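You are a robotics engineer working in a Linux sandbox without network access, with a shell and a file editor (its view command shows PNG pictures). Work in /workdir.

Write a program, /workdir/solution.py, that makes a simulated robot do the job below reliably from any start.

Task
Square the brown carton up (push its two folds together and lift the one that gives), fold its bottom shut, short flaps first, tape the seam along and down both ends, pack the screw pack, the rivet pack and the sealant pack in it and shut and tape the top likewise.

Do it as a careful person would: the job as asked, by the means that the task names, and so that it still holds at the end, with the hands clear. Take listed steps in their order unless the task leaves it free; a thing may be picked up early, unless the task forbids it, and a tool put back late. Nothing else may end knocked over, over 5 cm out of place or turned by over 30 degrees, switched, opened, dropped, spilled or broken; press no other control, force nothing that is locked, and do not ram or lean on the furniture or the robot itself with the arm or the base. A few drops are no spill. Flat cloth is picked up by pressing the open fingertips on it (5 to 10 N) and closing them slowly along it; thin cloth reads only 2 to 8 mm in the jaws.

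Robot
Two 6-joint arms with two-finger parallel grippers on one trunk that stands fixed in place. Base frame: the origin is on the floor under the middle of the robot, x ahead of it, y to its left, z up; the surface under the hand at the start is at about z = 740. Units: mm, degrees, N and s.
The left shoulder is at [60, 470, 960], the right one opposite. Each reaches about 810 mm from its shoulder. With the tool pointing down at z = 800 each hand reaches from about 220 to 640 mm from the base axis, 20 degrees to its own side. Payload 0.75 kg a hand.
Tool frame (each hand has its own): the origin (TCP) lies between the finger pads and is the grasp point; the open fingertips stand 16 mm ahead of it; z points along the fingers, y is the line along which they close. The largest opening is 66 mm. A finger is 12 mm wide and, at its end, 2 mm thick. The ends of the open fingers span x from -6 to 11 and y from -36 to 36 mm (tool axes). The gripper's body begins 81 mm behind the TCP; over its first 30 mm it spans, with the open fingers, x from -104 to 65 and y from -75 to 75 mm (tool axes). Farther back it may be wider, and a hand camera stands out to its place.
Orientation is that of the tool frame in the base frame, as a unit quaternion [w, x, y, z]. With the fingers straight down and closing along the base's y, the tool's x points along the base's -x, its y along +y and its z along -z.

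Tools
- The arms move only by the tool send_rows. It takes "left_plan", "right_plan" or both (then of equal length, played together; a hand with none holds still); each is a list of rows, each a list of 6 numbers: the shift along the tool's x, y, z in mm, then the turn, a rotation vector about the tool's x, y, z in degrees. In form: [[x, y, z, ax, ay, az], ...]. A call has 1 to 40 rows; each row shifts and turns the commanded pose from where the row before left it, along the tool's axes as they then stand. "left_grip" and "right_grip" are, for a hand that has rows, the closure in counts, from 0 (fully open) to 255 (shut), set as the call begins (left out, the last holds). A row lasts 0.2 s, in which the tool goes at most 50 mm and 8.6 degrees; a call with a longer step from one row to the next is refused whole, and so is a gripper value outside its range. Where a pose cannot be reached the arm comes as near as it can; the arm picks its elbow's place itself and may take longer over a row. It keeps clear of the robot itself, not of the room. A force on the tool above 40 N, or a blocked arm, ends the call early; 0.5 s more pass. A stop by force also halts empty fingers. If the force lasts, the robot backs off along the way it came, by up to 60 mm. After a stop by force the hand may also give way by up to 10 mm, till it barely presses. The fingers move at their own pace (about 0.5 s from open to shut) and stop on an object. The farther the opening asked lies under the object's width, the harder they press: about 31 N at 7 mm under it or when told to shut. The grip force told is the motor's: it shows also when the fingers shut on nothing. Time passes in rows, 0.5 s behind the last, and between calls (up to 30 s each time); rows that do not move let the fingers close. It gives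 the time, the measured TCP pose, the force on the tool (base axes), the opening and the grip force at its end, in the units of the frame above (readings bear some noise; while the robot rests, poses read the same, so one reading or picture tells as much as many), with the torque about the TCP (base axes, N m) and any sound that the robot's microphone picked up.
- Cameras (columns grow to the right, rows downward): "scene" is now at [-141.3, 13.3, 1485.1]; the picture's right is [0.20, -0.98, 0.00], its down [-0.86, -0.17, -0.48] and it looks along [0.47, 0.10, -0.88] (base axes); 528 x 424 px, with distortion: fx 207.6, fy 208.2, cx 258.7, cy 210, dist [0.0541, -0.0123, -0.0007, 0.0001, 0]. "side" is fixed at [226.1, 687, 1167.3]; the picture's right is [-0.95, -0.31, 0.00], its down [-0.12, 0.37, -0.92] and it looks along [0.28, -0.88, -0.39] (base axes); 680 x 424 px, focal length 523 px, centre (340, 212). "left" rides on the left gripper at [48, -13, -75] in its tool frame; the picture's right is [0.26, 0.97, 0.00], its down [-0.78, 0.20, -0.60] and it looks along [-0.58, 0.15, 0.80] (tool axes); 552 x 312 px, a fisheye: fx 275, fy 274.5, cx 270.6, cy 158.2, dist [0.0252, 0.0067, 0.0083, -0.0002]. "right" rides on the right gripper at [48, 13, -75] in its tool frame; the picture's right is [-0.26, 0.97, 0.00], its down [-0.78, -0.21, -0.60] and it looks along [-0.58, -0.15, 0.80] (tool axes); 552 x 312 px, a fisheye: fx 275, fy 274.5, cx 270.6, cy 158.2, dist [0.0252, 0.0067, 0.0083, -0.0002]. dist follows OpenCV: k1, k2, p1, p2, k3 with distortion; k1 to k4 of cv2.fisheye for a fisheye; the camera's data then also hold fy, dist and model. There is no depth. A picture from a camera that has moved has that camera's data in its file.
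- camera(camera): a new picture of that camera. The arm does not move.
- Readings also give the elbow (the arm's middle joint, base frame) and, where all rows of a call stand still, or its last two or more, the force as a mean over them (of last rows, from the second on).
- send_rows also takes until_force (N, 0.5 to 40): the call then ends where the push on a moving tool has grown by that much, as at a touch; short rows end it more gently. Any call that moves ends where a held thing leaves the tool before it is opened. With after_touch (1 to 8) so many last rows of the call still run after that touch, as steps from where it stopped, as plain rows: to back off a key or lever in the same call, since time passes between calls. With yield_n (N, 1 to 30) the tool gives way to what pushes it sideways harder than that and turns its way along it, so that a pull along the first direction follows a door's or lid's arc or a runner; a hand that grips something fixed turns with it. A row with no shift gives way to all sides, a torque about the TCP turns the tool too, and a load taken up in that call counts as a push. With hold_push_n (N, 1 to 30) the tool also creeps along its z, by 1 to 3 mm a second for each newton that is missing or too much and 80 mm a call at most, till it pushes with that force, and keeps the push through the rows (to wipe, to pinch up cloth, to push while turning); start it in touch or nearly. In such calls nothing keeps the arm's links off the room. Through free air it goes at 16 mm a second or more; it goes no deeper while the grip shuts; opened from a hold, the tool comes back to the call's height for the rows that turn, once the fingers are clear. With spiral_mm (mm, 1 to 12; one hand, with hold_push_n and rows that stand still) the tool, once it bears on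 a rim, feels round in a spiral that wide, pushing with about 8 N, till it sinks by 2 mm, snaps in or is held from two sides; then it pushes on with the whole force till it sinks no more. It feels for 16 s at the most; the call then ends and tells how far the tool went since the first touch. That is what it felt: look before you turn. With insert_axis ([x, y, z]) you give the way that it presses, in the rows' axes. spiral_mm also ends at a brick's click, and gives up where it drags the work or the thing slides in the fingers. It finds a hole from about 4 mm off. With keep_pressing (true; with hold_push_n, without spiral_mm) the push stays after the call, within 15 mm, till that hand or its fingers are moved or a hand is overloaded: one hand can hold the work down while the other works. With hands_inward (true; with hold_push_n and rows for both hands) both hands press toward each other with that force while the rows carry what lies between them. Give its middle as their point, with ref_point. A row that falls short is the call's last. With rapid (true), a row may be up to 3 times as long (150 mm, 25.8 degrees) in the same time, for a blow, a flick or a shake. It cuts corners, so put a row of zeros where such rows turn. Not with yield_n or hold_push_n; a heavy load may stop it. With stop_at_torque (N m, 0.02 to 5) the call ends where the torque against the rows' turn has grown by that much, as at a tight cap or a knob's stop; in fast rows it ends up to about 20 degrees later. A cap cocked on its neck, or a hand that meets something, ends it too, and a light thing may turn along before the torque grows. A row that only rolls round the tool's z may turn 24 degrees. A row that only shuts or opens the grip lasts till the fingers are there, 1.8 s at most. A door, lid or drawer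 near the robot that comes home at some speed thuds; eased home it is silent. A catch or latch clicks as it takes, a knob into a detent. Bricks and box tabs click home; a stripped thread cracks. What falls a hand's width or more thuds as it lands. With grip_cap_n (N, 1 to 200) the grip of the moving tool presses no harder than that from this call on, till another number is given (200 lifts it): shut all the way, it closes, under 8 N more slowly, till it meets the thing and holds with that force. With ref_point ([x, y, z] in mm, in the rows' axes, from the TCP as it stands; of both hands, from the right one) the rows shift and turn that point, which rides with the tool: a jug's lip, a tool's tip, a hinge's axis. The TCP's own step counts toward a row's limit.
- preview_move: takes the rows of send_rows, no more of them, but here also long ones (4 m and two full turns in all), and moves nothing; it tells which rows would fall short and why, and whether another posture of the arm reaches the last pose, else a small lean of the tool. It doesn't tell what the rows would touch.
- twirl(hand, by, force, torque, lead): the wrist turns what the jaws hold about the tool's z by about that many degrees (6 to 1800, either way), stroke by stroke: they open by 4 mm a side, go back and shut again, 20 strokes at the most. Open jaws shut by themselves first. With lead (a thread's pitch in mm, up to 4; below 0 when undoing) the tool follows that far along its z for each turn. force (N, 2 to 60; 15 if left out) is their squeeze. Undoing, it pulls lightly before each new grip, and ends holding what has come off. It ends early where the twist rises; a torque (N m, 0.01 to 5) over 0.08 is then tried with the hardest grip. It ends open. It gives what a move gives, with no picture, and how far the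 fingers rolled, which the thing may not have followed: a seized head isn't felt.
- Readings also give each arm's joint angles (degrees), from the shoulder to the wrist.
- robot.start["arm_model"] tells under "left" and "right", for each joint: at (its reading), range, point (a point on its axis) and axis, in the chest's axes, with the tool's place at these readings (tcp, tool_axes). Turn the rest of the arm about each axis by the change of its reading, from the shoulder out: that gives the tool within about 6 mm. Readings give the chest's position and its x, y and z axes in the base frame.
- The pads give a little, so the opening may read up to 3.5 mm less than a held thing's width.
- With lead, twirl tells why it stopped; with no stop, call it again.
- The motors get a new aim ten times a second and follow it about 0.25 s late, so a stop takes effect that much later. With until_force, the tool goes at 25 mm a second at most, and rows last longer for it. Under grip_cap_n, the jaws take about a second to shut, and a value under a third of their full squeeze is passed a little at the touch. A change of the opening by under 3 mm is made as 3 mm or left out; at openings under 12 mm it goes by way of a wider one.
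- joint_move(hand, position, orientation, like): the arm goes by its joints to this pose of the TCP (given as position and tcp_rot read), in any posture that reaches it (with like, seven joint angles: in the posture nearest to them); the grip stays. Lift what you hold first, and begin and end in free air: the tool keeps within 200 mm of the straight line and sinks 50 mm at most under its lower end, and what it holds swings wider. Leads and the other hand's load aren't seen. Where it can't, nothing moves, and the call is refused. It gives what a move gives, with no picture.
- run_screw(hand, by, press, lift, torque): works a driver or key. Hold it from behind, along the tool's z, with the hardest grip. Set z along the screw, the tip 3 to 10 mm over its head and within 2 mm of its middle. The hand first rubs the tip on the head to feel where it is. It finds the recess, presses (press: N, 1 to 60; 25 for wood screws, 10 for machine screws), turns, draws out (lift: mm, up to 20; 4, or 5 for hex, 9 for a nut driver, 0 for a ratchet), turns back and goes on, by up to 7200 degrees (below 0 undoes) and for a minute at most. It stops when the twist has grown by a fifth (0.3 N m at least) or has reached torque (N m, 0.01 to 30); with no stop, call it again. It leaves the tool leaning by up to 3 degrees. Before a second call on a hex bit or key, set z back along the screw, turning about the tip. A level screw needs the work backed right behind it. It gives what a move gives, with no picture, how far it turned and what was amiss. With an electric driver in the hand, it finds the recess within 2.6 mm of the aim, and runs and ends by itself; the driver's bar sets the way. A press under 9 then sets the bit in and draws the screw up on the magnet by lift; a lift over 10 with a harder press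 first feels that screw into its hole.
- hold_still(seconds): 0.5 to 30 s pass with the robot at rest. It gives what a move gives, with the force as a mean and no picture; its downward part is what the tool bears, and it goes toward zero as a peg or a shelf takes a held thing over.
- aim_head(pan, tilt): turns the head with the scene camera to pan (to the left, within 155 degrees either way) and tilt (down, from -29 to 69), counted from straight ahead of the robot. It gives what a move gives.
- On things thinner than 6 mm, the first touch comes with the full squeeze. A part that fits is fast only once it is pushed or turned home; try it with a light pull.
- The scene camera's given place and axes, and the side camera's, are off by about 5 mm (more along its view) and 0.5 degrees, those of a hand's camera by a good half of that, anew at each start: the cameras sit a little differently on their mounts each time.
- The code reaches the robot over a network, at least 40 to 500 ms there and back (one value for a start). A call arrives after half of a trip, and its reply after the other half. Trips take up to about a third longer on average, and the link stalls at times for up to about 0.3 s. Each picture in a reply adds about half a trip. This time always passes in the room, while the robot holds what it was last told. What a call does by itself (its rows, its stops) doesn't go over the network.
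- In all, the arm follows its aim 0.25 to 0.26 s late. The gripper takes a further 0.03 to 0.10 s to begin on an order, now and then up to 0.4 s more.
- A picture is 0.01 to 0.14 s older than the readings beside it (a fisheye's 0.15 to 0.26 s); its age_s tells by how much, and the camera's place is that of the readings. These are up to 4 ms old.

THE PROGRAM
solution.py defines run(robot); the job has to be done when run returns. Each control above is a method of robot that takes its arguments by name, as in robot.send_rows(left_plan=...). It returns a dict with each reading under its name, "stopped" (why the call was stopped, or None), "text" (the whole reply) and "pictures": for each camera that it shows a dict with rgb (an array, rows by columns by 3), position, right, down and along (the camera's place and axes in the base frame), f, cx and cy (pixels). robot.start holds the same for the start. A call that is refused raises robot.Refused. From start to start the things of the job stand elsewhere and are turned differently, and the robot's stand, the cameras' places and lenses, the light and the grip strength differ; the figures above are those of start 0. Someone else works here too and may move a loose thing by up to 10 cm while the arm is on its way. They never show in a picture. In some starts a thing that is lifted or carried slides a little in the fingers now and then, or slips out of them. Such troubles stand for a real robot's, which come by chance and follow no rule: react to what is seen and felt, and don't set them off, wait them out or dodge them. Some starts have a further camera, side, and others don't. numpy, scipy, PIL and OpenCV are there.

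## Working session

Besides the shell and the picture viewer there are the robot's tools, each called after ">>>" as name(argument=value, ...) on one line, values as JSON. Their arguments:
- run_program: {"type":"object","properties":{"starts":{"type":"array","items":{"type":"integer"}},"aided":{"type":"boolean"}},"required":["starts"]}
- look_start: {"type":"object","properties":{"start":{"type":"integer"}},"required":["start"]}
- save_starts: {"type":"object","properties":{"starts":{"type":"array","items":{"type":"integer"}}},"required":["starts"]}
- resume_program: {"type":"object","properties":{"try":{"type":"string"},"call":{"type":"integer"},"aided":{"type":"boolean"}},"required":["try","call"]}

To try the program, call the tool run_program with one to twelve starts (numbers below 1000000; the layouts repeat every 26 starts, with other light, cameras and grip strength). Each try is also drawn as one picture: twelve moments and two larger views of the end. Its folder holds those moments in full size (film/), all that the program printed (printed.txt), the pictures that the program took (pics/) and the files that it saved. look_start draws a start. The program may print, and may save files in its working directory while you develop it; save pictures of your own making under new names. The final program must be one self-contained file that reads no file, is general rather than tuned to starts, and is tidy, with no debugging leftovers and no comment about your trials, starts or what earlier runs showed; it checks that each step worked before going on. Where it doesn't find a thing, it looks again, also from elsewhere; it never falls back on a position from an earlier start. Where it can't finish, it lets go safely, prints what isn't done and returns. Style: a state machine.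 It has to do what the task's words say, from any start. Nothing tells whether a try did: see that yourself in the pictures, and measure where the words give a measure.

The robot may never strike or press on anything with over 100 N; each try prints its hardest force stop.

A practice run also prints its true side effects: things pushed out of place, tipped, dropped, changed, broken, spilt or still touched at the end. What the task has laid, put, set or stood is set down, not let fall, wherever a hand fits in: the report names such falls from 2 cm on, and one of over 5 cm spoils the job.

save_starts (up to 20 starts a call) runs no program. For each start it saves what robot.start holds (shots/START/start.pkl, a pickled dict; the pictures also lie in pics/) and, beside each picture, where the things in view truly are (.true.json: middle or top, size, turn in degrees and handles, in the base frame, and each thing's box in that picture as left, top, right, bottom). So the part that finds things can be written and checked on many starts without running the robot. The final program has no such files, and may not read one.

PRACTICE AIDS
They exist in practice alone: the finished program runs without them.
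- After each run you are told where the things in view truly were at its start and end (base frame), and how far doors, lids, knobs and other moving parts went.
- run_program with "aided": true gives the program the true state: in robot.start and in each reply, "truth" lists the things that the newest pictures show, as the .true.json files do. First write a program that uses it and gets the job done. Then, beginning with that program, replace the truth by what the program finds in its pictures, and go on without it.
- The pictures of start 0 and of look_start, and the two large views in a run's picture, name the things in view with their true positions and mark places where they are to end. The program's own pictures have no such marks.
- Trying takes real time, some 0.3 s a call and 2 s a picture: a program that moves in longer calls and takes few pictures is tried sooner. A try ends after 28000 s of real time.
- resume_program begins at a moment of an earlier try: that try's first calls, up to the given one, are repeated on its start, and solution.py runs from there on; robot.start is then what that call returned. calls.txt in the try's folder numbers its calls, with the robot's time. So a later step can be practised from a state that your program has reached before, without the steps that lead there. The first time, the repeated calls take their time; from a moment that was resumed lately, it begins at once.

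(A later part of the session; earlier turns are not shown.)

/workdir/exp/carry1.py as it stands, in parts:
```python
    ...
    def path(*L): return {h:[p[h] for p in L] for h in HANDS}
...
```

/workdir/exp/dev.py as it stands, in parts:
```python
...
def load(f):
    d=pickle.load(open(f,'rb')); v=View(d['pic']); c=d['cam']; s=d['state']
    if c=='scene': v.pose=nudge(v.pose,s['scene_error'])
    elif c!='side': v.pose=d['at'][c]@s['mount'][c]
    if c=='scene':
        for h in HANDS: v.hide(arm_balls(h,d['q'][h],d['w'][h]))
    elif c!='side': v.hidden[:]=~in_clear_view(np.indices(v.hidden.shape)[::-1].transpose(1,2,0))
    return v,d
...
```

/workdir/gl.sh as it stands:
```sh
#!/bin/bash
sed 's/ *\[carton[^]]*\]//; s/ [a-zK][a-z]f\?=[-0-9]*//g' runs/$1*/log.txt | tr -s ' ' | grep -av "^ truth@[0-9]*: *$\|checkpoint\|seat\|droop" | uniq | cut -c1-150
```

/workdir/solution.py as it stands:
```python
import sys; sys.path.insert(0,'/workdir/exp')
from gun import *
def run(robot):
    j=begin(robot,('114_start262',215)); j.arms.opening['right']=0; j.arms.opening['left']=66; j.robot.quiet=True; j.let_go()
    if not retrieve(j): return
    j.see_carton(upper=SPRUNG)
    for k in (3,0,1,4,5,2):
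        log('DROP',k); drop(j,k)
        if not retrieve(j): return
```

```bash
cd /workdir && ./gl.sh 122 | sed -n '/DROP/,$p' | sed 's/truth@[0-9]*://; s/ moved.*fit//' | grep -v "close tap.*769.*0.9\|close tap.*769.*0.8" | uniq | cut -c1-100
```

```text
DROP 3
#290 t590 R[526 -491 1079] e[0 2 -3] a1 F[3 1 -3] w31 heard: thud
 gun [567 -645 89 0 61]
 gun [502 -615 95 0 60]
  [gun 504 -616 769 y96 t0]
 gun [503 -614 94 0 60]
  [gun 504 -616 769 y96 t0]
 gun [502 -614 94 0 60]
  [gun 504 -616 769 y96 t0]
  [gun 480 -619 771 y13 t1]
 gun [474 -619 14 0 64]
  [gun 479 -620 769 y13 t0]
 gun [473 -619 14 0 64]
  [gun 479 -620 769 y13 t0]
HOME
DROP 0
 gun [426 -664 25 0 63]
 gun [426 -665 25 0 63]
  [gun 484 -619 771 y13 t1]
 gun [478 -619 14 0 61]
 gun [478 -619 13 0 62]
HOME
DROP 1
 gun [602 -492 174 0 60]
 gun [492 -488 173 0 57]
  [gun 496 -488 769 y175 t0]
 gun [493 -487 173 0 58]
  [gun 496 -488 769 y175 t0]
 gun [491 -488 174 0 57]
  [gun 496 -488 769 y175 t0]
  [gun 480 -620 773 y13 t2]
 gun [474 -621 13 0 62]
 gun [474 -621 14 0 62]
HOME
DROP 4
#425 t864 R[504 -472 1087] e[-1 1 0] a1 F[3 1 -2] w31 heard: thud
 gun [646 -572 78 0 66]
 gun [615 -563 87 0 63]
 gun [615 -562 87 0 63]
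 gun [577 -550 101 0 59]
 gun [577 -550 101 0 58]
 gun [577 -551 101 0 58]
  [gun 479 -620 774 y13 t3]
 gun [473 -623 12 0 63]
 gun [473 -624 12 0 63]
HOME
DROP 5
#484 t984 R[485 -455 1095] e[-2 1 2] a1 F[4 0 -2] w31 heard: thud
 gun [547 -516 124 -90 59]
 close tap [547 -515 789 124] err [2 0 0] 0.8 0.8
 close tap [546 -515 789 124] err [1 0 0] 0.45 0.45
  [gun 474 -620 799 y-164 t37]
 gun [468 -598 -169 0 61]
  [gun 473 -597 769 y-168 t0]
 gun [465 -597 -170 0 61]
  [gun 473 -597 769 y-168 t0]
 gun [467 -596 -170 0 61]
  [gun 473 -597 769 y-168 t0]
#522 t1056 R[508 -570 1000] e[0 0 0] a0 F[0 0 0] w0 stopped in row 15 (right hand): the held thing l
!! the tape gun has not come along
 gun [590 -625 -171 -180 36]
 gun [590 -625 -172 -180 44]
 gun [487 -595 -175 -180 70]
 gun [486 -595 -175 -180 69]
 close tap [484 -592 767 -177] err [-1 3 -2] 0.78 0.78
 close tap [486 -593 767 -176] err [1 2 -1] 0.46 0.46
  [gun 480 -613 807 y-163 t101]
 gun [598 -725 138 0 8]
 gun [766 -776 -18 -90 8]
 gun [339 -570 139 90 10]
 gun [455 -608 -76 0 15]
!! the tape gun is not to be seen
 gun [722 -816 -54 -90 7]
 gun [769 -777 -18 90 11]
 gun [279 -629 -180 -90 12]
 gun [485 -602 -125 0 16]
!! the tape gun is not to be seen
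 gun [767 -762 -6 -90 8]
 gun [765 -776 -6 90 8]
 gun [281 -620 176 -90 12]
 gun [491 -597 -125 0 15]
!! the tape gun is not to be seen
```

```bash
cd /workdir && python3 - <<'X'
import sys; sys.path.insert(0,'/workdir/exp')
from restate import *
F=[f for f in sorted(glob.glob('runs/122*/p[0-9]*.pkl')) if int(f.split('/p')[-1][:3])>560]
for f in F[:14]:
    d=pickle.load(open(f,'rb')); t=d['truth'].get('red tape gun'); print(f.split('/')[-1],t and (t['centre'],t['yaw'],t['tilt'],t['foot_top_z'],t['handles']))
S=[f for f in F if 'scene' in f]; R=[f for f in F if 'right' in f]
a=cv2.resize(cv2.imread(S[-2][:-3]+'png')[140:218,260:398],None,fx=4,fy=4,interpolation=cv2.INTER_CUBIC)
cv2.imwrite('v/a.png',np.hstack([a,cv2.imread(R[-1][:-3]+'png')]))
X
```

```text
p561_right.pkl ([488.0, -595.0, 769.0], -175.0, 180, [740.0, 798.0], [[582.0, -604.0, 769.0]])
p564_right.pkl ([488.0, -595.0, 769.0], -175.0, 180, [740.0, 798.0], [[582.0, -604.0, 769.0]])
p571_scene.pkl ([480.0, -613.0, 807.0], -163.0, 101, [737.0, 876.0], [[570.0, -589.0, 825.0]])
p574_scene.pkl ([421.0, -613.0, 827.0], -154.0, 90, [671.0, 983.0], [[466.0, -592.0, 908.0]])
p577_right.pkl ([421.0, -613.0, 827.0], -154.0, 90, [671.0, 983.0], [[466.0, -592.0, 908.0]])
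p580_scene.pkl ([421.0, -613.0, 827.0], -154.0, 90, [671.0, 983.0], [[466.0, -592.0, 908.0]])
p584_right.pkl ([421.0, -613.0, 827.0], -154.0, 90, [671.0, 983.0], [[466.0, -592.0, 908.0]])
p588_left.pkl None
p592_right.pkl ([421.0, -613.0, 827.0], -154.0, 90, [671.0, 983.0], [[466.0, -592.0, 908.0]])
p596_right.pkl ([421.0, -613.0, 827.0], -154.0, 90, [671.0, 983.0], [[466.0, -592.0, 908.0]])
p599_scene.pkl ([421.0, -613.0, 827.0], -154.0, 90, [671.0, 983.0], [[466.0, -592.0, 908.0]])
p602_right.pkl ([421.0, -613.0, 827.0], -154.0, 90, [671.0, 983.0], [[466.0, -592.0, 908.0]])
p605_scene.pkl ([421.0, -613.0, 827.0], -154.0, 90, [671.0, 983.0], [[466.0, -592.0, 908.0]])
p609_right.pkl ([421.0, -613.0, 827.0], -154.0, 90, [671.0, 983.0], [[466.0, -592.0, 908.0]])
```

View /workdir/v/a.png

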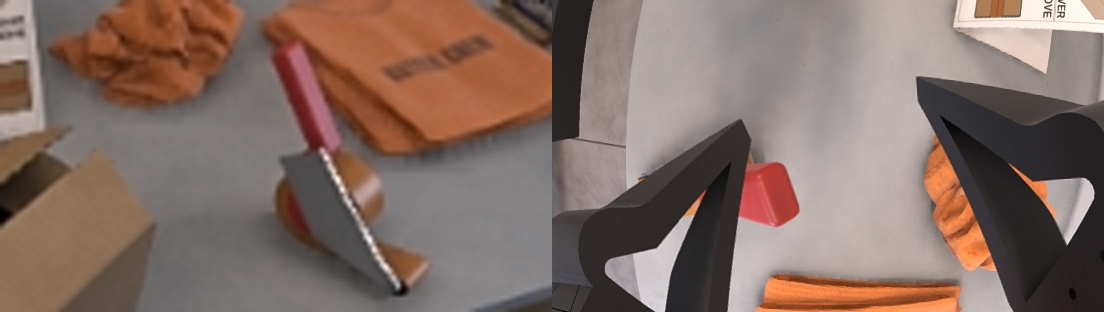

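```bash
cd /workdir && wc -l src/*.py && cat ed.py && cat res.sh && cat gl.sh && ls runs | tail -8
```

```text
  218 src/arms.py
  141 src/base.py
  181 src/calib.py
  157 src/fit.py
  138 src/flaps.py
  590 src/job.py
  213 src/senses.py
  122 src/shapes.py
   85 src/view.py
 1845 total
# small helpers for editing the sources
import re
def sub(f,a,b,n=1):
    p=f'/workdir/{f}' if '/' in f else f'/workdir/src/{f}.py'; s=open(p).read(); assert s.count(a)>=1 and (n==0 or s.count(a)==n),(f,s.count(a),a[:60]); open(p,'w').write(s.replace(a,b))
def put(f,name,text):
    "replaces a function or method (with what follows it up to the next def on its level) by text"
    p=f'/workdir/src/{f}.py'; s=open(p).read(); m=re.search(rf'^( *)def {name}\(',s,re.M); ind=len(m.group(1))
    e=re.compile(rf'\n+(?= {{0,{ind}}}\S)|\n*\Z').search(s,m.end())
    open(p,'w').write(s[:m.start()]+text.strip('\n')+s[e.start():] if text.strip() else s[:m.start()].rstrip('\n')+s[e.start():])
#!/bin/bash
# res.sh RUN:CALL:first[:last] ...
python3 - "$@" <<'X'
import sys
C=[tuple(int(x) if k==1 else x for k,x in enumerate(a.split(':'))) for a in sys.argv[1:]]
open('/workdir/solution.py','w').write(f"import sys; sys.path.insert(0,'/workdir/exp')\nfrom aid import *\ndef run(robot):\n    among(robot,*{C})\n")
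X
#!/bin/bash
sed 's/ *\[carton[^]]*\]//; s/ [a-zK][a-z]f\?=[-0-9]*//g' runs/$1*/log.txt | tr -s ' ' | grep -av "^ truth@[0-9]*: *$\|checkpoint\|seat\|droop" | uniq | cut -c1-150
115_start262
116_start262
117_start262
118_start262
119_start262
120_start262
121_start262
122_start262
```

```bash
cd /workdir && cat src/job.py | sed -n 1,420p
```

```text
# ---------------------------------------------------------------- the job

FLAT_PLACE, WORK_PLACE = on_bench(432, -110, -80), on_bench(400, -158, -72)
RESTS = [vec(80, y, TABLE) for y in (-90, 0, 20, 90, 110)]
SLOTS = {"screw pack": (-48, 42), "rivet pack": (58, 40), "sealant pack": (0, -32)}
LEANS = (0, -7, 7, -14, 14, -21, 21, -28, 28)
UP, CREASED, SPRUNG, DOWN = (0, 0, 0, 0), (45, 45, 0, 0), (80, 80, 53, 53), (90, 90, 90, 90)
BENT = (70, 70, 22, 22), (80, 80, 53, 22), (80, 80, 22, 53)
SPREAD = dict(right=SHUT, left=OPEN)
MOST_VISITS = 10
LEVEL, WRIST_UP = vec(0, 0, 100, 0, 0, 0), vec(0, 0, 100, -90, -90, 0)


class Job(Senses):
    """The state machine: each state does one step, checks it and returns the next state."""

    def __init__(self, robot):
        super().__init__(robot)
        self.unpacked, self.seams, self.tapings = list(PACKS), 0, 0
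        self.held = self.gun_home = self.handle_width = self.snag = None

    def run(self):
        state, visits = self.survey, collections.Counter()
        while state and visits[state] < MOST_VISITS:
            visits[state] += 1
            try:
                state = state()
            except (Trouble, self.robot.Refused) as trouble:
                print(f"{state.__name__}: {trouble}")
                state = self.recover
        if state:
            self.give_up()

    def give_up(self):
        with contextlib.suppress(Trouble, self.robot.Refused):
            self.let_go()
        undone = ["squaring the carton up"] * (self.carton is None) + ["shutting and taping its bottom"] * (self.seams == 0)
        print("Not done:", ", ".join([*undone, *[f"packing the {name}" for name in self.unpacked], "shutting and taping its top"]))

    def let_go(self):
        """Takes the hands off the carton, puts back what they carry and parks them."""
        arms = self.arms
        name, carrier, pose, rise = self.held if self.held and arms.width[self.held[1]] > 10 else [None] * 4
        arms.move(grip={h: max(arms.opening[h], 24) for h in HANDS if h != carrier}, wait=1, **arms.goal)
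        for hand in sorted(HANDS, key=lambda h: -arms.at(h).p[2]):
            if hand == carrier:
                arms.withdraw(hand, 0, 1250 if name == GUN else 1070)
            elif not arms.parked(hand):
                arms.withdraw(hand, 80, 1070)
                self.park(hand)
        if name == GUN and not roll_of(self.things[GUN]):
            self.put_gun_down()
        elif name:
            self.put(carrier, pose, rise)
        self.held = None

    def recover(self):
        """After any trouble: lets go, looks how far the job has truly come and goes on from there."""
        self.let_go()
        if self.gun_home and self.gun_astray():
            return self.retrieve_gun
        last = self.carton
        if last is None:
            return self.clear_bench if self.calibrated else self.survey
        if self.seams and self.unpacked:
            shapes = [(dict(lying=0, upper=UP, lower=90), self.check_contents)]
            shapes += [] if last.lower else [(dict(lying=0), self.tip_over), (dict(lying=1), self.set_upright)]
        elif last.upper[FAR] > 30:
            shapes = [(dict(upper=SPRUNG), self.shut_again), (dict(upper=DOWN), self.check_seam)]
        elif last.upper[RIGHT] > 30:
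            shapes = [*[(dict(upper=upper), self.fold_long) for upper in (CREASED, *BENT)], (dict(upper=SPRUNG), self.shut_again)]
        elif self.seams:
            shapes = [(dict(upper=UP), self.fold_top), (dict(upper=CREASED), self.fold_top)]
        else:
            shapes = [(dict(lying=0, corner=corner), self.overfold) for corner in (45, 70, 95, 120)]
            if last.lying:
                shapes += [(dict(corner=corner), self.stand) for corner in (8, 32, 56, 80)]
        return self.recognise(shapes, 160, range(-24, 25, 8))

    def survey(self):
        self.robot.aim_head(**GAZE)
        self.park(*HANDS)
        self.arms.move(grip={h: OPEN for h in HANDS})
        self.calibrate()
        self.snag = self.flat @ FAR_CORNER
        return self.clear_bench

    def easiest(self, options, others, rise):
        """Of (cost, hand, pose, ...) the cheapest that can be reached from above and keeps the hand clear of other things."""
        for _, hand, pose, *rest in sorted(options, key=lambda option: option[0]):
            body = pose @ hand_points(OPEN)
            joints = [self.arms.solve(hand, tool, PARK, margin=5) for tool in (pose, pose + rise * Z, before_taking(pose))]
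            clear = body[:, 2].min() > (TABLE if pose.p[2] > TABLE else BENCH) + 3 and clearance(body, others) > 6
            if clear and all(q is not None and q[2] > 26 and q[4] > 15 for q in joints):
                return hand, pose, *rest
        raise Trouble("no hand can get at it")

    def others(self, name):
        return [pack_block(other, self.things[other]) for other in self.unpacked if other != name]

    def take(self, name, hand, grasp, rise, opening=OPEN):
        """Picks a thing up, the tool posed as `grasp` in its frame."""
        arms, pose = self.arms, self.things[name] @ grasp
        arms.go(42, grip={hand: OPEN}, **{hand: arms.posture(hand, pose + rise * Z)})
        arms.settle(hand)
        arms.go(20, **{hand: before_taking(pose)})
        self.things[name] = self.see_closely(name, hand)
        pose = self.things[name] @ grasp
        arms.go(15, grip={hand: opening}, **{hand: pose + 45 * Z})
        self.see_closely(name, hand)
        arms.steer(hand, pose + 32 * Z)
        arms.steer(hand, pose + Z, times=2)
        check(arms.miss(hand) < 10, f"the fingers have not got round the {name}")
        arms.go(grip={hand: SHUT}, squeeze=HARDEST if name == GUN else GENTLY, wait=6)
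        arms.withdraw(hand, 0, pose.p[2] + rise)
        self.held = name, hand, pose, arms.aim(hand).p[2] - pose.p[2]
        check(arms.width[hand] > 10, f"the {name} has not come along")

    def put(self, hand, pose, rise):
        arms = self.arms
        arms.go(30, **{hand: arms.posture(hand, pose + rise * Z)})
        arms.go(15, **{hand: pose + 15 * Z})
        check(arms.miss(hand) < 14, "something is in the way")
        arms.steer(hand, pose + 2 * Z)
        arms.go(grip={hand: min(arms.width[hand] + 14, OPEN)}, wait=1)
        self.held = None
        arms.go(20, **{hand: pose + rise * Z})
        arms.go(42, **{hand: PARK})

    def clear_bench(self):
        """Sets the packs aside on the robot's own table, one at a time."""
        self.see_packs(self.unpacked)
        waiting = [name for name in self.unpacked if self.things[name].p[2] < TABLE]
        if not waiting:
            return self.shift_flat
        name = min(waiting, key=lambda name: self.things[name].p[0])
        pack, others = self.things[name], self.others(name)
        hand, pose, pitch, roll = self.easiest([(abs(pitch) + 4 * abs(lean) + 5 * (pose := on_pack(pack, pitch, lean, roll)).R[0, 0], hand, pose, pitch, roll)
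                                                for hand, pitch, lean, roll in itertools.product(HANDS, range(-54, 55, 9), LEANS, (0, 180))], others, 150)
        free = [Pose(p, turn(Z, yaw)) for p in RESTS for yaw in (0, 180, -25, 25, 155, 205) if clearance(p[None] + 20 * Z, others) > 48]
        _, down = self.easiest([(np.linalg.norm(rotvec(pose.R.T @ (down := on_pack(rest, pitch, 0, roll)).R)) / 20 - 50 * abs(rest.R[0, 0]) + rest.p[1] / 10, hand, down)
                                for rest in free], others, 70)
        self.take(name, hand, pack.inv() @ pose, 150)
        self.put(hand, down, 70)
        return self.clear_bench

    def shift_flat(self):
        """Slides the flat carton to where both hands reach its folds: pressed in the middle it shifts, near its end it turns."""
        flat, self.carton = self.see_flat(), None
        if self.snag is not None and not self.see_cloth():
            self.snag = None
        if self.snag is not None and np.linalg.norm(flat @ FAR_CORNER - self.snag) > 60:
            return self.unsnag
        place = FLAT_PLACE + max(0, 40 - clearance(FLAT_PLACE @ [(310, 0, 30)], gun_blocks(self.see_gun()))) * Y
        shift, twist = place @ (100, 0, 0) - flat @ (100, 0, 0), wrap(yaw_of(place) - yaw_of(flat))
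        log(shift, twist)
        if np.linalg.norm(shift) < 18 and abs(twist) < 5:
            return self.square
        if self.snag is not None:
            shift = min(np.linalg.norm(shift), 135) * unit(shift)
        shares, twist = np.linspace(0, 1, 5), np.clip(twist + np.clip(twist, -4, 4), -40, 40)
        if np.linalg.norm(shift) > (18 if abs(twist) < 9 else 50):
            way = [flat @ (75, 0, 14) + share * (shift + 8 * unit(shift)) for share in shares]
        else:
            way = [flat.about(flat @ (100, 0, 0), Z, share * twist) @ (240, 0, 14) for share in shares]
        self.slide(way, twist)
        return self.shift_flat

    def slide(self, way, twist=0):
        """The right hand presses its fingertips on a thing and draws it along a way."""
        arms, yaws = self.arms, heading(np.mean(way, 0) - SHOULDER["right"]) + np.linspace(-0.5, 0.5, len(way)) * twist
        arms.go(42, grip=dict(right=SHUT), right=arms.posture("right", on_flat(way[0] + 55 * Z, yaws[0])))
        arms.go(8, right=[on_flat(way[0], yaws[0], -force * Z) for force in (0, 4, 8)])
        way = np.array(way) + np.clip(arms.at("right") @ FINGERTIP - way[0], -8, 8) * Z
        drawing = [on_flat(b, yaw, 3 * unit(b - a) - 7 * Z) for a, b, yaw in zip(way, way[1:], yaws[1:])]
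        arms.go(10, right=[on_flat(way[0], yaws[0], -5 * Z), *drawing, on_flat(way[-1], yaws[-1], -5 * Z), on_flat(way[-1] + 20 * Z, yaws[-1])])
        arms.go(42, right=[on_flat(way[-1] + 75 * Z, yaws[-1]), PARK])

    def unsnag(self):
        """Cloth has come along with the flat carton's corner: the left hand holds the carton while the right one wipes the cloth back."""
        def on(hand, point, force=(0, 0, 0)):
            return on_flat(point, heading(point - SHOULDER[hand]), force, hand)

        arms, snag, self.snag = self.arms, self.snag, None
        for _ in range(2):
            places, back = dict(left=self.flat @ (-98, -108, 10), right=self.flat @ (FAR_CORNER + (20, 25, -4))), snag - self.flat @ FAR_CORNER
            arms.go(42, grip={h: SHUT for h in HANDS}, **{h: arms.posture(h, on(h, place + 65 * Z)) for h, place in places.items()})
            arms.go(8, **{h: [on(h, places[h]), on(h, places[h], -force * Z)] for h, force in zip(HANDS, (14, 8))})
            end = places["right"] + min(0.75 * np.linalg.norm(back), 100) * unit(back)
            arms.go(8, right=[on("right", point, 4 * unit(back) - 8 * Z) for point in (places["right"], end)])
            arms.go(20, left=on("left", places["left"] + 60 * Z), right=[on("right", end), on("right", end + 75 * Z)])
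            self.park(*HANDS)
            self.see_flat()
            if not self.see_cloth():
                break
        return self.shift_flat

    def square(self):
        """Pushes the flat carton's folds together and lifts the right one, past the right angle so that it stays open."""
        arms, flat = self.arms, self.flat

        def beside(gap, height):
            return dict(left=on_left_fold(flat, gap, height), right=on_right_fold(flat, 3, 11, gap=gap) + height * Z)

        def lift(step, *stages):
            """Each stage gives the carton's corner, both hands' tilts and the push. Tells how far apart the folds then are."""
            arms.go(step, step / 2, left=[on_left_fold(flat, 0, bench["left"], tilt, push * X - 6 * Z) for _, tilt, _, push in stages],
                    right=[on_right_fold(flat + bench["right"] * Z, corner, tilt, push) for corner, _, tilt, push in stages])
            peek(self, 'side')
            return np.linalg.norm(arms.at("left") @ FINGERTIP - arms.at("right") @ vec(-5, 0, 7))

        arms.go(grip=dict(left=4.5, right=45), **{h: arms.posture(h, pose) for h, pose in beside(16, 70).items()})
        arms.settle(*HANDS)
        arms.go(15, **beside(12, 8))
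        arms.go(4, left=on_left_fold(flat, 12, force=-4 * Z), right=beside(12, -3)["right"].pushing(-7 * Z))
        bench = dict(left=np.clip(arms.off("left")[2] - 1, 0, 8), right=np.clip(arms.off("right")[2] + 1, -8, 3))
        span = lift(4, (3, 36, 11, 0), (3, 36, 11, 8), (12, 36, 11, 8), *[(12, 30 + 2 * k, 12 + 4 * (-1) ** k, 18) for k in range(7)])
        shrunk = span - lift(5, (16, 40, 20, 17), (24, 40, 25, 12), (36, 40, 28, 7))
        log(span, shrunk)
        if not 1 < shrunk < 25:
            lift(8, (20, 36, 22, 6), (3, 36, 11, 4), (3, 36, 11, 0))
            raise Trouble("the carton has not opened")
        arc = ((36, 40, 28), (48, 43, 25), (60, 46, 10), (72, 48, -3), (85, 49, -10), (97, 49, -15))
        lift(8, *[(*stage, 3) for stage in arc[1:]], *[(*stage, 1) for stage in arc[-2::-1]], (30, 40, 25, 0))
        arms.go(25, left=[on_left_fold(flat, 10, 30, 40), on_left_fold(flat, 20, 120)], right=[on_right_fold(flat, 30, 25, gap=15) + up * Z for up in (10, 120)])
        arms.go(42, left=PARK, right=PARK)
        self.carton = Carton(flat @ Pose((85 * cosd(34), 0, 0)), lying=1, corner=34)
        self.see_carton((-12, -6, 0, 6, 12))
        return self.stand

    def pinch(self, hand):
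        self.arms.go(grip={hand: SHUT}, wait=3)
        check(0.7 < self.arms.width[hand] < 8, f"the {hand} hand has missed its flap")

    def stand(self):
        """Takes the lying carton by the upper one of its bottom flaps and stands it up, bottom uppermost."""
        arms, lying = self.arms, self.carton
        if lying.corner < 18:
            return self.shift_flat
        pinch = pinching(lying, -10, 0)
        scoop = [pinch.about(pinch.p, lying.place.R[:, 0], -pitch) + lying.place.R @ (0, depth, up) for pitch, depth, up in
                 ((45, -62, 110), (45, -62, 8), (32, -25, -2), (16, 0, -2))]
        arms.go(42, grip=dict(right=50), right=arms.posture("right", scoop[0], vec(70, 0, 140, -100, 60, 50)))
        arms.go(12, right=scoop[1])
        arms.go(12, right=scoop[2:])
        self.pinch("right")
        corner = lying.corner + 16
        self.carton = Carton(WORK_PLACE @ Pose(20 * X), corner=corner)
        end = pinching(self.carton, -10, 0)
        way = {r: scoop[-1].toward(end, (r - 16) / 74) for r in (18, 30, 45, 68, 90)}
        arms.go(15, 5, right=[pose + (BENCH + 221 * sind(r) + 170 * sind(corner + 4) * cosd(r) + 15 - pose.p[2]) * Z for r, pose in way.items()])
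        arms.go(5, right=end)
        arms.go(grip=dict(right=40), wait=2)
        arms.go(30, right=[end.back(95), PARK])
        self.see_carton((-16, -8, 0, 8, 16))
        return self.overfold

    def overfold(self):
        """Shifts the far wall past the right angle while the left hand stops the rest, so that the carton stays square."""
        arms, carton = self.arms, self.carton
        pinch = pinching(carton)
        above = pinch.back(110).about(pinch.back(95).p, carton.place.R[:, 0], 15)
        arms.go(42, grip=dict(left=SHUT, right=50), left=arms.posture("left", on_left_wall(carton, 70) + 60 * Z, WRIST_UP), right=arms.posture("right", above))
        arms.settle(*HANDS)
        arms.go(15, left=on_left_wall(carton, 15), right=pinch)
        self.pinch("right")
        corners = (*np.linspace(carton.corner, 136, 6), 120, 100, 80) if carton.corner < 78 else (80,)
        shapes = [Carton(WORK_PLACE + 2 * Z, corner=corner) for corner in corners]
        arms.go(8, left=[on_left_wall(shape) for shape in shapes], right=[pinching(shape) for shape in shapes])
        arms.go(20, left=on_left_wall(shapes[-1], 90) + 60 * Z, right=(pinching(shapes[-1]) + -2 * Z).pushing(-5 * Z))
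        self.see_carton((-8, 0, 8), place=WORK_PLACE, corner=80)
        return self.fold_left

    def crease(self, *hands):
        """Bends short flaps all the way in, so that they no longer stand up.

        One hand alone pushes close to the wall that the other holds, so as not to push the walls askew."""
        arms, angles = self.arms, (0, 15, 30, 45, 60, 80, 104)
        holder, = set(HANDS) - set(hands) or [None]
        top = self.carton.top() @ Pose(OWN_SIDE.get(holder, 0) * 85 * (self.carton.across() - Y))
        aside = lambda angle: np.interp(angle, (30, 65), (24 * OWN_SIDE.get(holder, 0), 0))
        drag = -2.5 * OWN_SIDE.get(holder, 0) * top.R[:, 1]
        hold = {holder: [arms.aim(holder).pushing(top.R @ (-4 * OWN_SIDE[holder] * cosd(a) * (a > 0), 0, -5)) for a in angles]} if holder else {}
        arms.go(grip={h: 52 for h in hands}, **{h: arms.posture(h, on_short_flap(top, h, 0, aside(0), gap=60) + 50 * Z) for h in hands})
        arms.settle(*hands)
        arms.go(12, **{h: [on_short_flap(top, h, 0, aside(0), gap=gap) for gap in (50, 4)] for h in hands})
        arms.go(7, **{h: [on_short_flap(top, h, a, aside(a), force=4.5 * (a > 0)).pushing(drag * (40 < a < 90)) for a in angles] for h in hands}, **hold); peek(self, 'side')
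        arms.go(15, **{h: [on_short_flap(top, h, a, aside(90), gap=gap) for a, gap in ((75, 4), (50, 4), (0, 30))] for h in hands})
        self.see_carton((-5, 0, 5), place=on_bench(*top.p[:2], yaw_of(top)), corner=90, upper=(45, 45 * ("right" in hands), 0, 0))

    def fold_left(self):
        self.crease("left")
        return self.fold_right

    def fold_right(self):
        arms, pinch, hold = self.arms, self.arms.aim("right"), on_near_flap(self.carton.top())
        arms.go(15, grip=dict(left=56), left=[hold.back(70), hold]); peek(self, 'side')
        self.pinch("left")
        arms.go(grip=dict(right=30), wait=2, right=pinch)
        arms.go(20, right=pinch.back(95))
        self.crease("right")
        arms.go(grip=dict(left=30), wait=2, left=hold)
        arms.go(20, left=hold.back(70))
        return self.fold_long

    def fold_top(self):
        self.centred()
        self.crease(*HANDS)
        return self.fold_long

    def centred(self):
        """The standing carton, after it has been moved back to the work place if it has strayed."""
        carton = self.see_carton()
        for _ in range(3):
            off = WORK_PLACE.inv() @ carton.place
            if np.linalg.norm(off.p) > 25 or abs(yaw_of(off)) > 5:
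                self.carry(carton.top(), carton.but(place=WORK_PLACE).top())
                carton = self.see_carton(place=WORK_PLACE)
        return carton

    def carry(self, begin, end):
        """Both hands lift the carton by its end walls and set it down elsewhere."""
        def hold(step, swing, top, *stages):
            self.arms.go(step, swing, **{h: [by_end_wall(top, h, *stage) for stage in stages] for h in HANDS})

        self.arms.go(grip={h: OPEN for h in HANDS}, **{h: self.arms.posture(h, by_end_wall(begin, h, 50, 40)) for h in HANDS})
        hold(6, 7, begin, (10, 0), (0, 0), (0, 0, 12), (0, 30, 12))
        hold(6, 2, end, (0, 30, 12), (0, 0, 12), (0, 0), (15, 0)); peek(self, 'side')
        hold(20, 7, end, (50, 80)); peek(self, 'side')
        self.park(*HANDS)

    def push_long(self, hand, **holder):
        """A stiff flap is first pushed close to the hand that holds the carton, so as not to turn it.

        If the carton has slid away all the same, that hand tells how far, and the flap is pushed once more."""
        arms, top = self.arms, self.carton.top()
        arc = (0, 0), (25, 0), (45, 3), (65, 6), (80, 9), (90, 15)
        stages = [*[(*stage, 15) for stage in arc], (68, 0, 15), (68, 0), *arc[-2:]] if holder else arc
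        way = [on_long_flap(top, hand, angle, SPREAD[hand], *more) for angle, *more in stages]
        arms.go(20, grip={hand: SPREAD[hand]}, **{hand: [on_long_flap(top, hand, 0, SPREAD[hand], out=140), way[0]]})
        arms.go(7, **{hand: way[1:]}, **holder)
        slid = sum(arms.off(h) @ top.R[:, 1] for h in holder)
        if slid < -12:
            self.carton = self.carton.but(place=self.carton.place + (slid - 3) * top.R[:, 1])
            arms.go(7, **{hand: [on_long_flap(self.carton.top(), hand, angle, SPREAD[hand], *more) for angle, *more in stages[1:]]})

    def keep_shut(self):
        """The left hand stays across the seam and holds both long flaps down."""
        pose, tips = on_long_flap(self.carton.top(), "right", 90), [self.arms.at(h) @ FINGERTIP for h in HANDS]
        self.arms.go(right=[pose, pose + 100 * Z, PARK])
        tips = self.see_carton(upper=DOWN, corner=90).top().inv() @ tips
        log("      tips", *map(ints, tips))
        if (np.abs(tips[:, 1] - (0, 30)) > 45).any() or tips[:, 2].max() > 28:
            self.carton = self.carton.but(upper=CREASED)
            raise Trouble("the long flaps have not gone down")
        check(yaw_of(self.carton.place) > yaw_of(WORK_PLACE) - 7, "the carton has turned too far to be taped")
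        return self.fetch_gun

    def fold_long(self):
        """Bends the long flaps in over the short ones; then one hand after the other lets go and pushes its flap down."""
        arms, top = self.arms, self.centred().top()
        arms.go(20, grip={h: 48 for h in HANDS}, **{h: [arms.posture(h, forking(top, h, -10).back(40)), forking(top, h, -10)] for h in HANDS})
        arms.go(8, **{h: [forking(top, h, 50), forking(top, h, 75, 3), forking(top, h, 98, 5)] for h in HANDS})
        arms.go(swing=3, grip={h: 16 for h in HANDS}, **{h: [bending(top, h, a, 1, 5) for a in (12, 25, 45)] for h in HANDS})
        arms.go(swing=3, grip={h: SHUT for h in HANDS}, wait=2, **{h: [bending(top, h, a, force=4) for a in (45, 52)] for h in HANDS}); peek(self, 'side')
        make_way = [bending(top, "left", a, force=11).pushing(f * top.R[:, 1]) for a, f in ((48, 1), (40, 3), (25, 3), (20, 1), (20, 0))]
        for hand, other_hand in (("right", dict(left=make_way)), ("left", {})):
            loose = bending(top, hand, 35) + 6 * Z
            arms.go(swing=4, **{hand: loose})
            arms.go(grip={hand: 16}, wait=1)
            arms.go(15, **{hand: [loose.back(45), loose.back(85)]})
            self.push_long(hand, **other_hand)
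        return self.keep_shut

    def shut_again(self):
        """Pushes long flaps down that have been shut before."""
        top = self.centred().top()
        for hand in SPREAD:
            self.arms.go(**{hand: self.arms.posture(hand, on_long_flap(top, hand, 0) + top.R @ (OWN_SIDE[hand] * 90, 0, 20))})
            self.push_long(hand)
        return self.keep_shut

    def fetch_gun(self):
        gun = self.see_gun()
        self.gun_home = self.gun_home or gun_on_bench(gun, 0)
        check(not roll_of(gun), "the tape gun does not lie on its plate")
        self.take(GUN, "right", holding_gun(Pose()), 220, 44)
        return self.seat_gun

    def seat_gun(self):
        """The gun droops in the fingers: its nose is propped on the bench while the hand turns square to it."""
        def prop(step, swing, *stages):
            self.arms.go(step, swing, right=[self.arms.posture("right", propping_gun(*stage), LEVEL) for stage in stages])

        self.see_seat()
        prop(25, 6, (45, 40, 70))
        prop(10, 4, (45, 40), (45, 25), (45, 10), (48, 0), (60, 0))
        prop(25, 6, (75, 0, 30), (90, 0, 140))
        check(abs(self.see_seat()[0]) < 14, "the tape gun sits askew in the fingers")
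        self.handle_width = self.arms.width["right"]
        return self.tape_right_end

    def roll(self, step, *stages, twist=0):
        self.arms.go(step, 4, right=[rolling(self.carton.top(), self.seat, twist, *stage) for stage in stages])

    def twist(self):
        """A push on the roller twists the gun between the fingers, and their opening tells by how much."""
        return PAD_TWIST * np.clip(self.arms.width["right"] - self.handle_width, 0, 7)

    def tape_right_end(self):
        """Presses the roller on the wall until that bears against it or tape is heard, and then rolls it up to the edge."""
        arms, top, x, z = self.arms, self.carton.top(), AT_WALL, -41
        self.roll(25, (x + 60, 20, -30), (x + 30, z, -45))
        check(arms.miss("right") < 22, "the tape gun has met something on its way")
        self.roll(6, (x, z, -45, (-3, 0)))
        stuck = "rip" in arms.heard
        for _ in range(13):
            self.roll(6, (x, z, -45, (-6.5, 0)), twist=-self.twist())
            slack, below = -arms.off("right") @ top.R[:, 0], -roller_height(top, arms.at("right"), self.seat, -self.twist())
            if below < 12:
```

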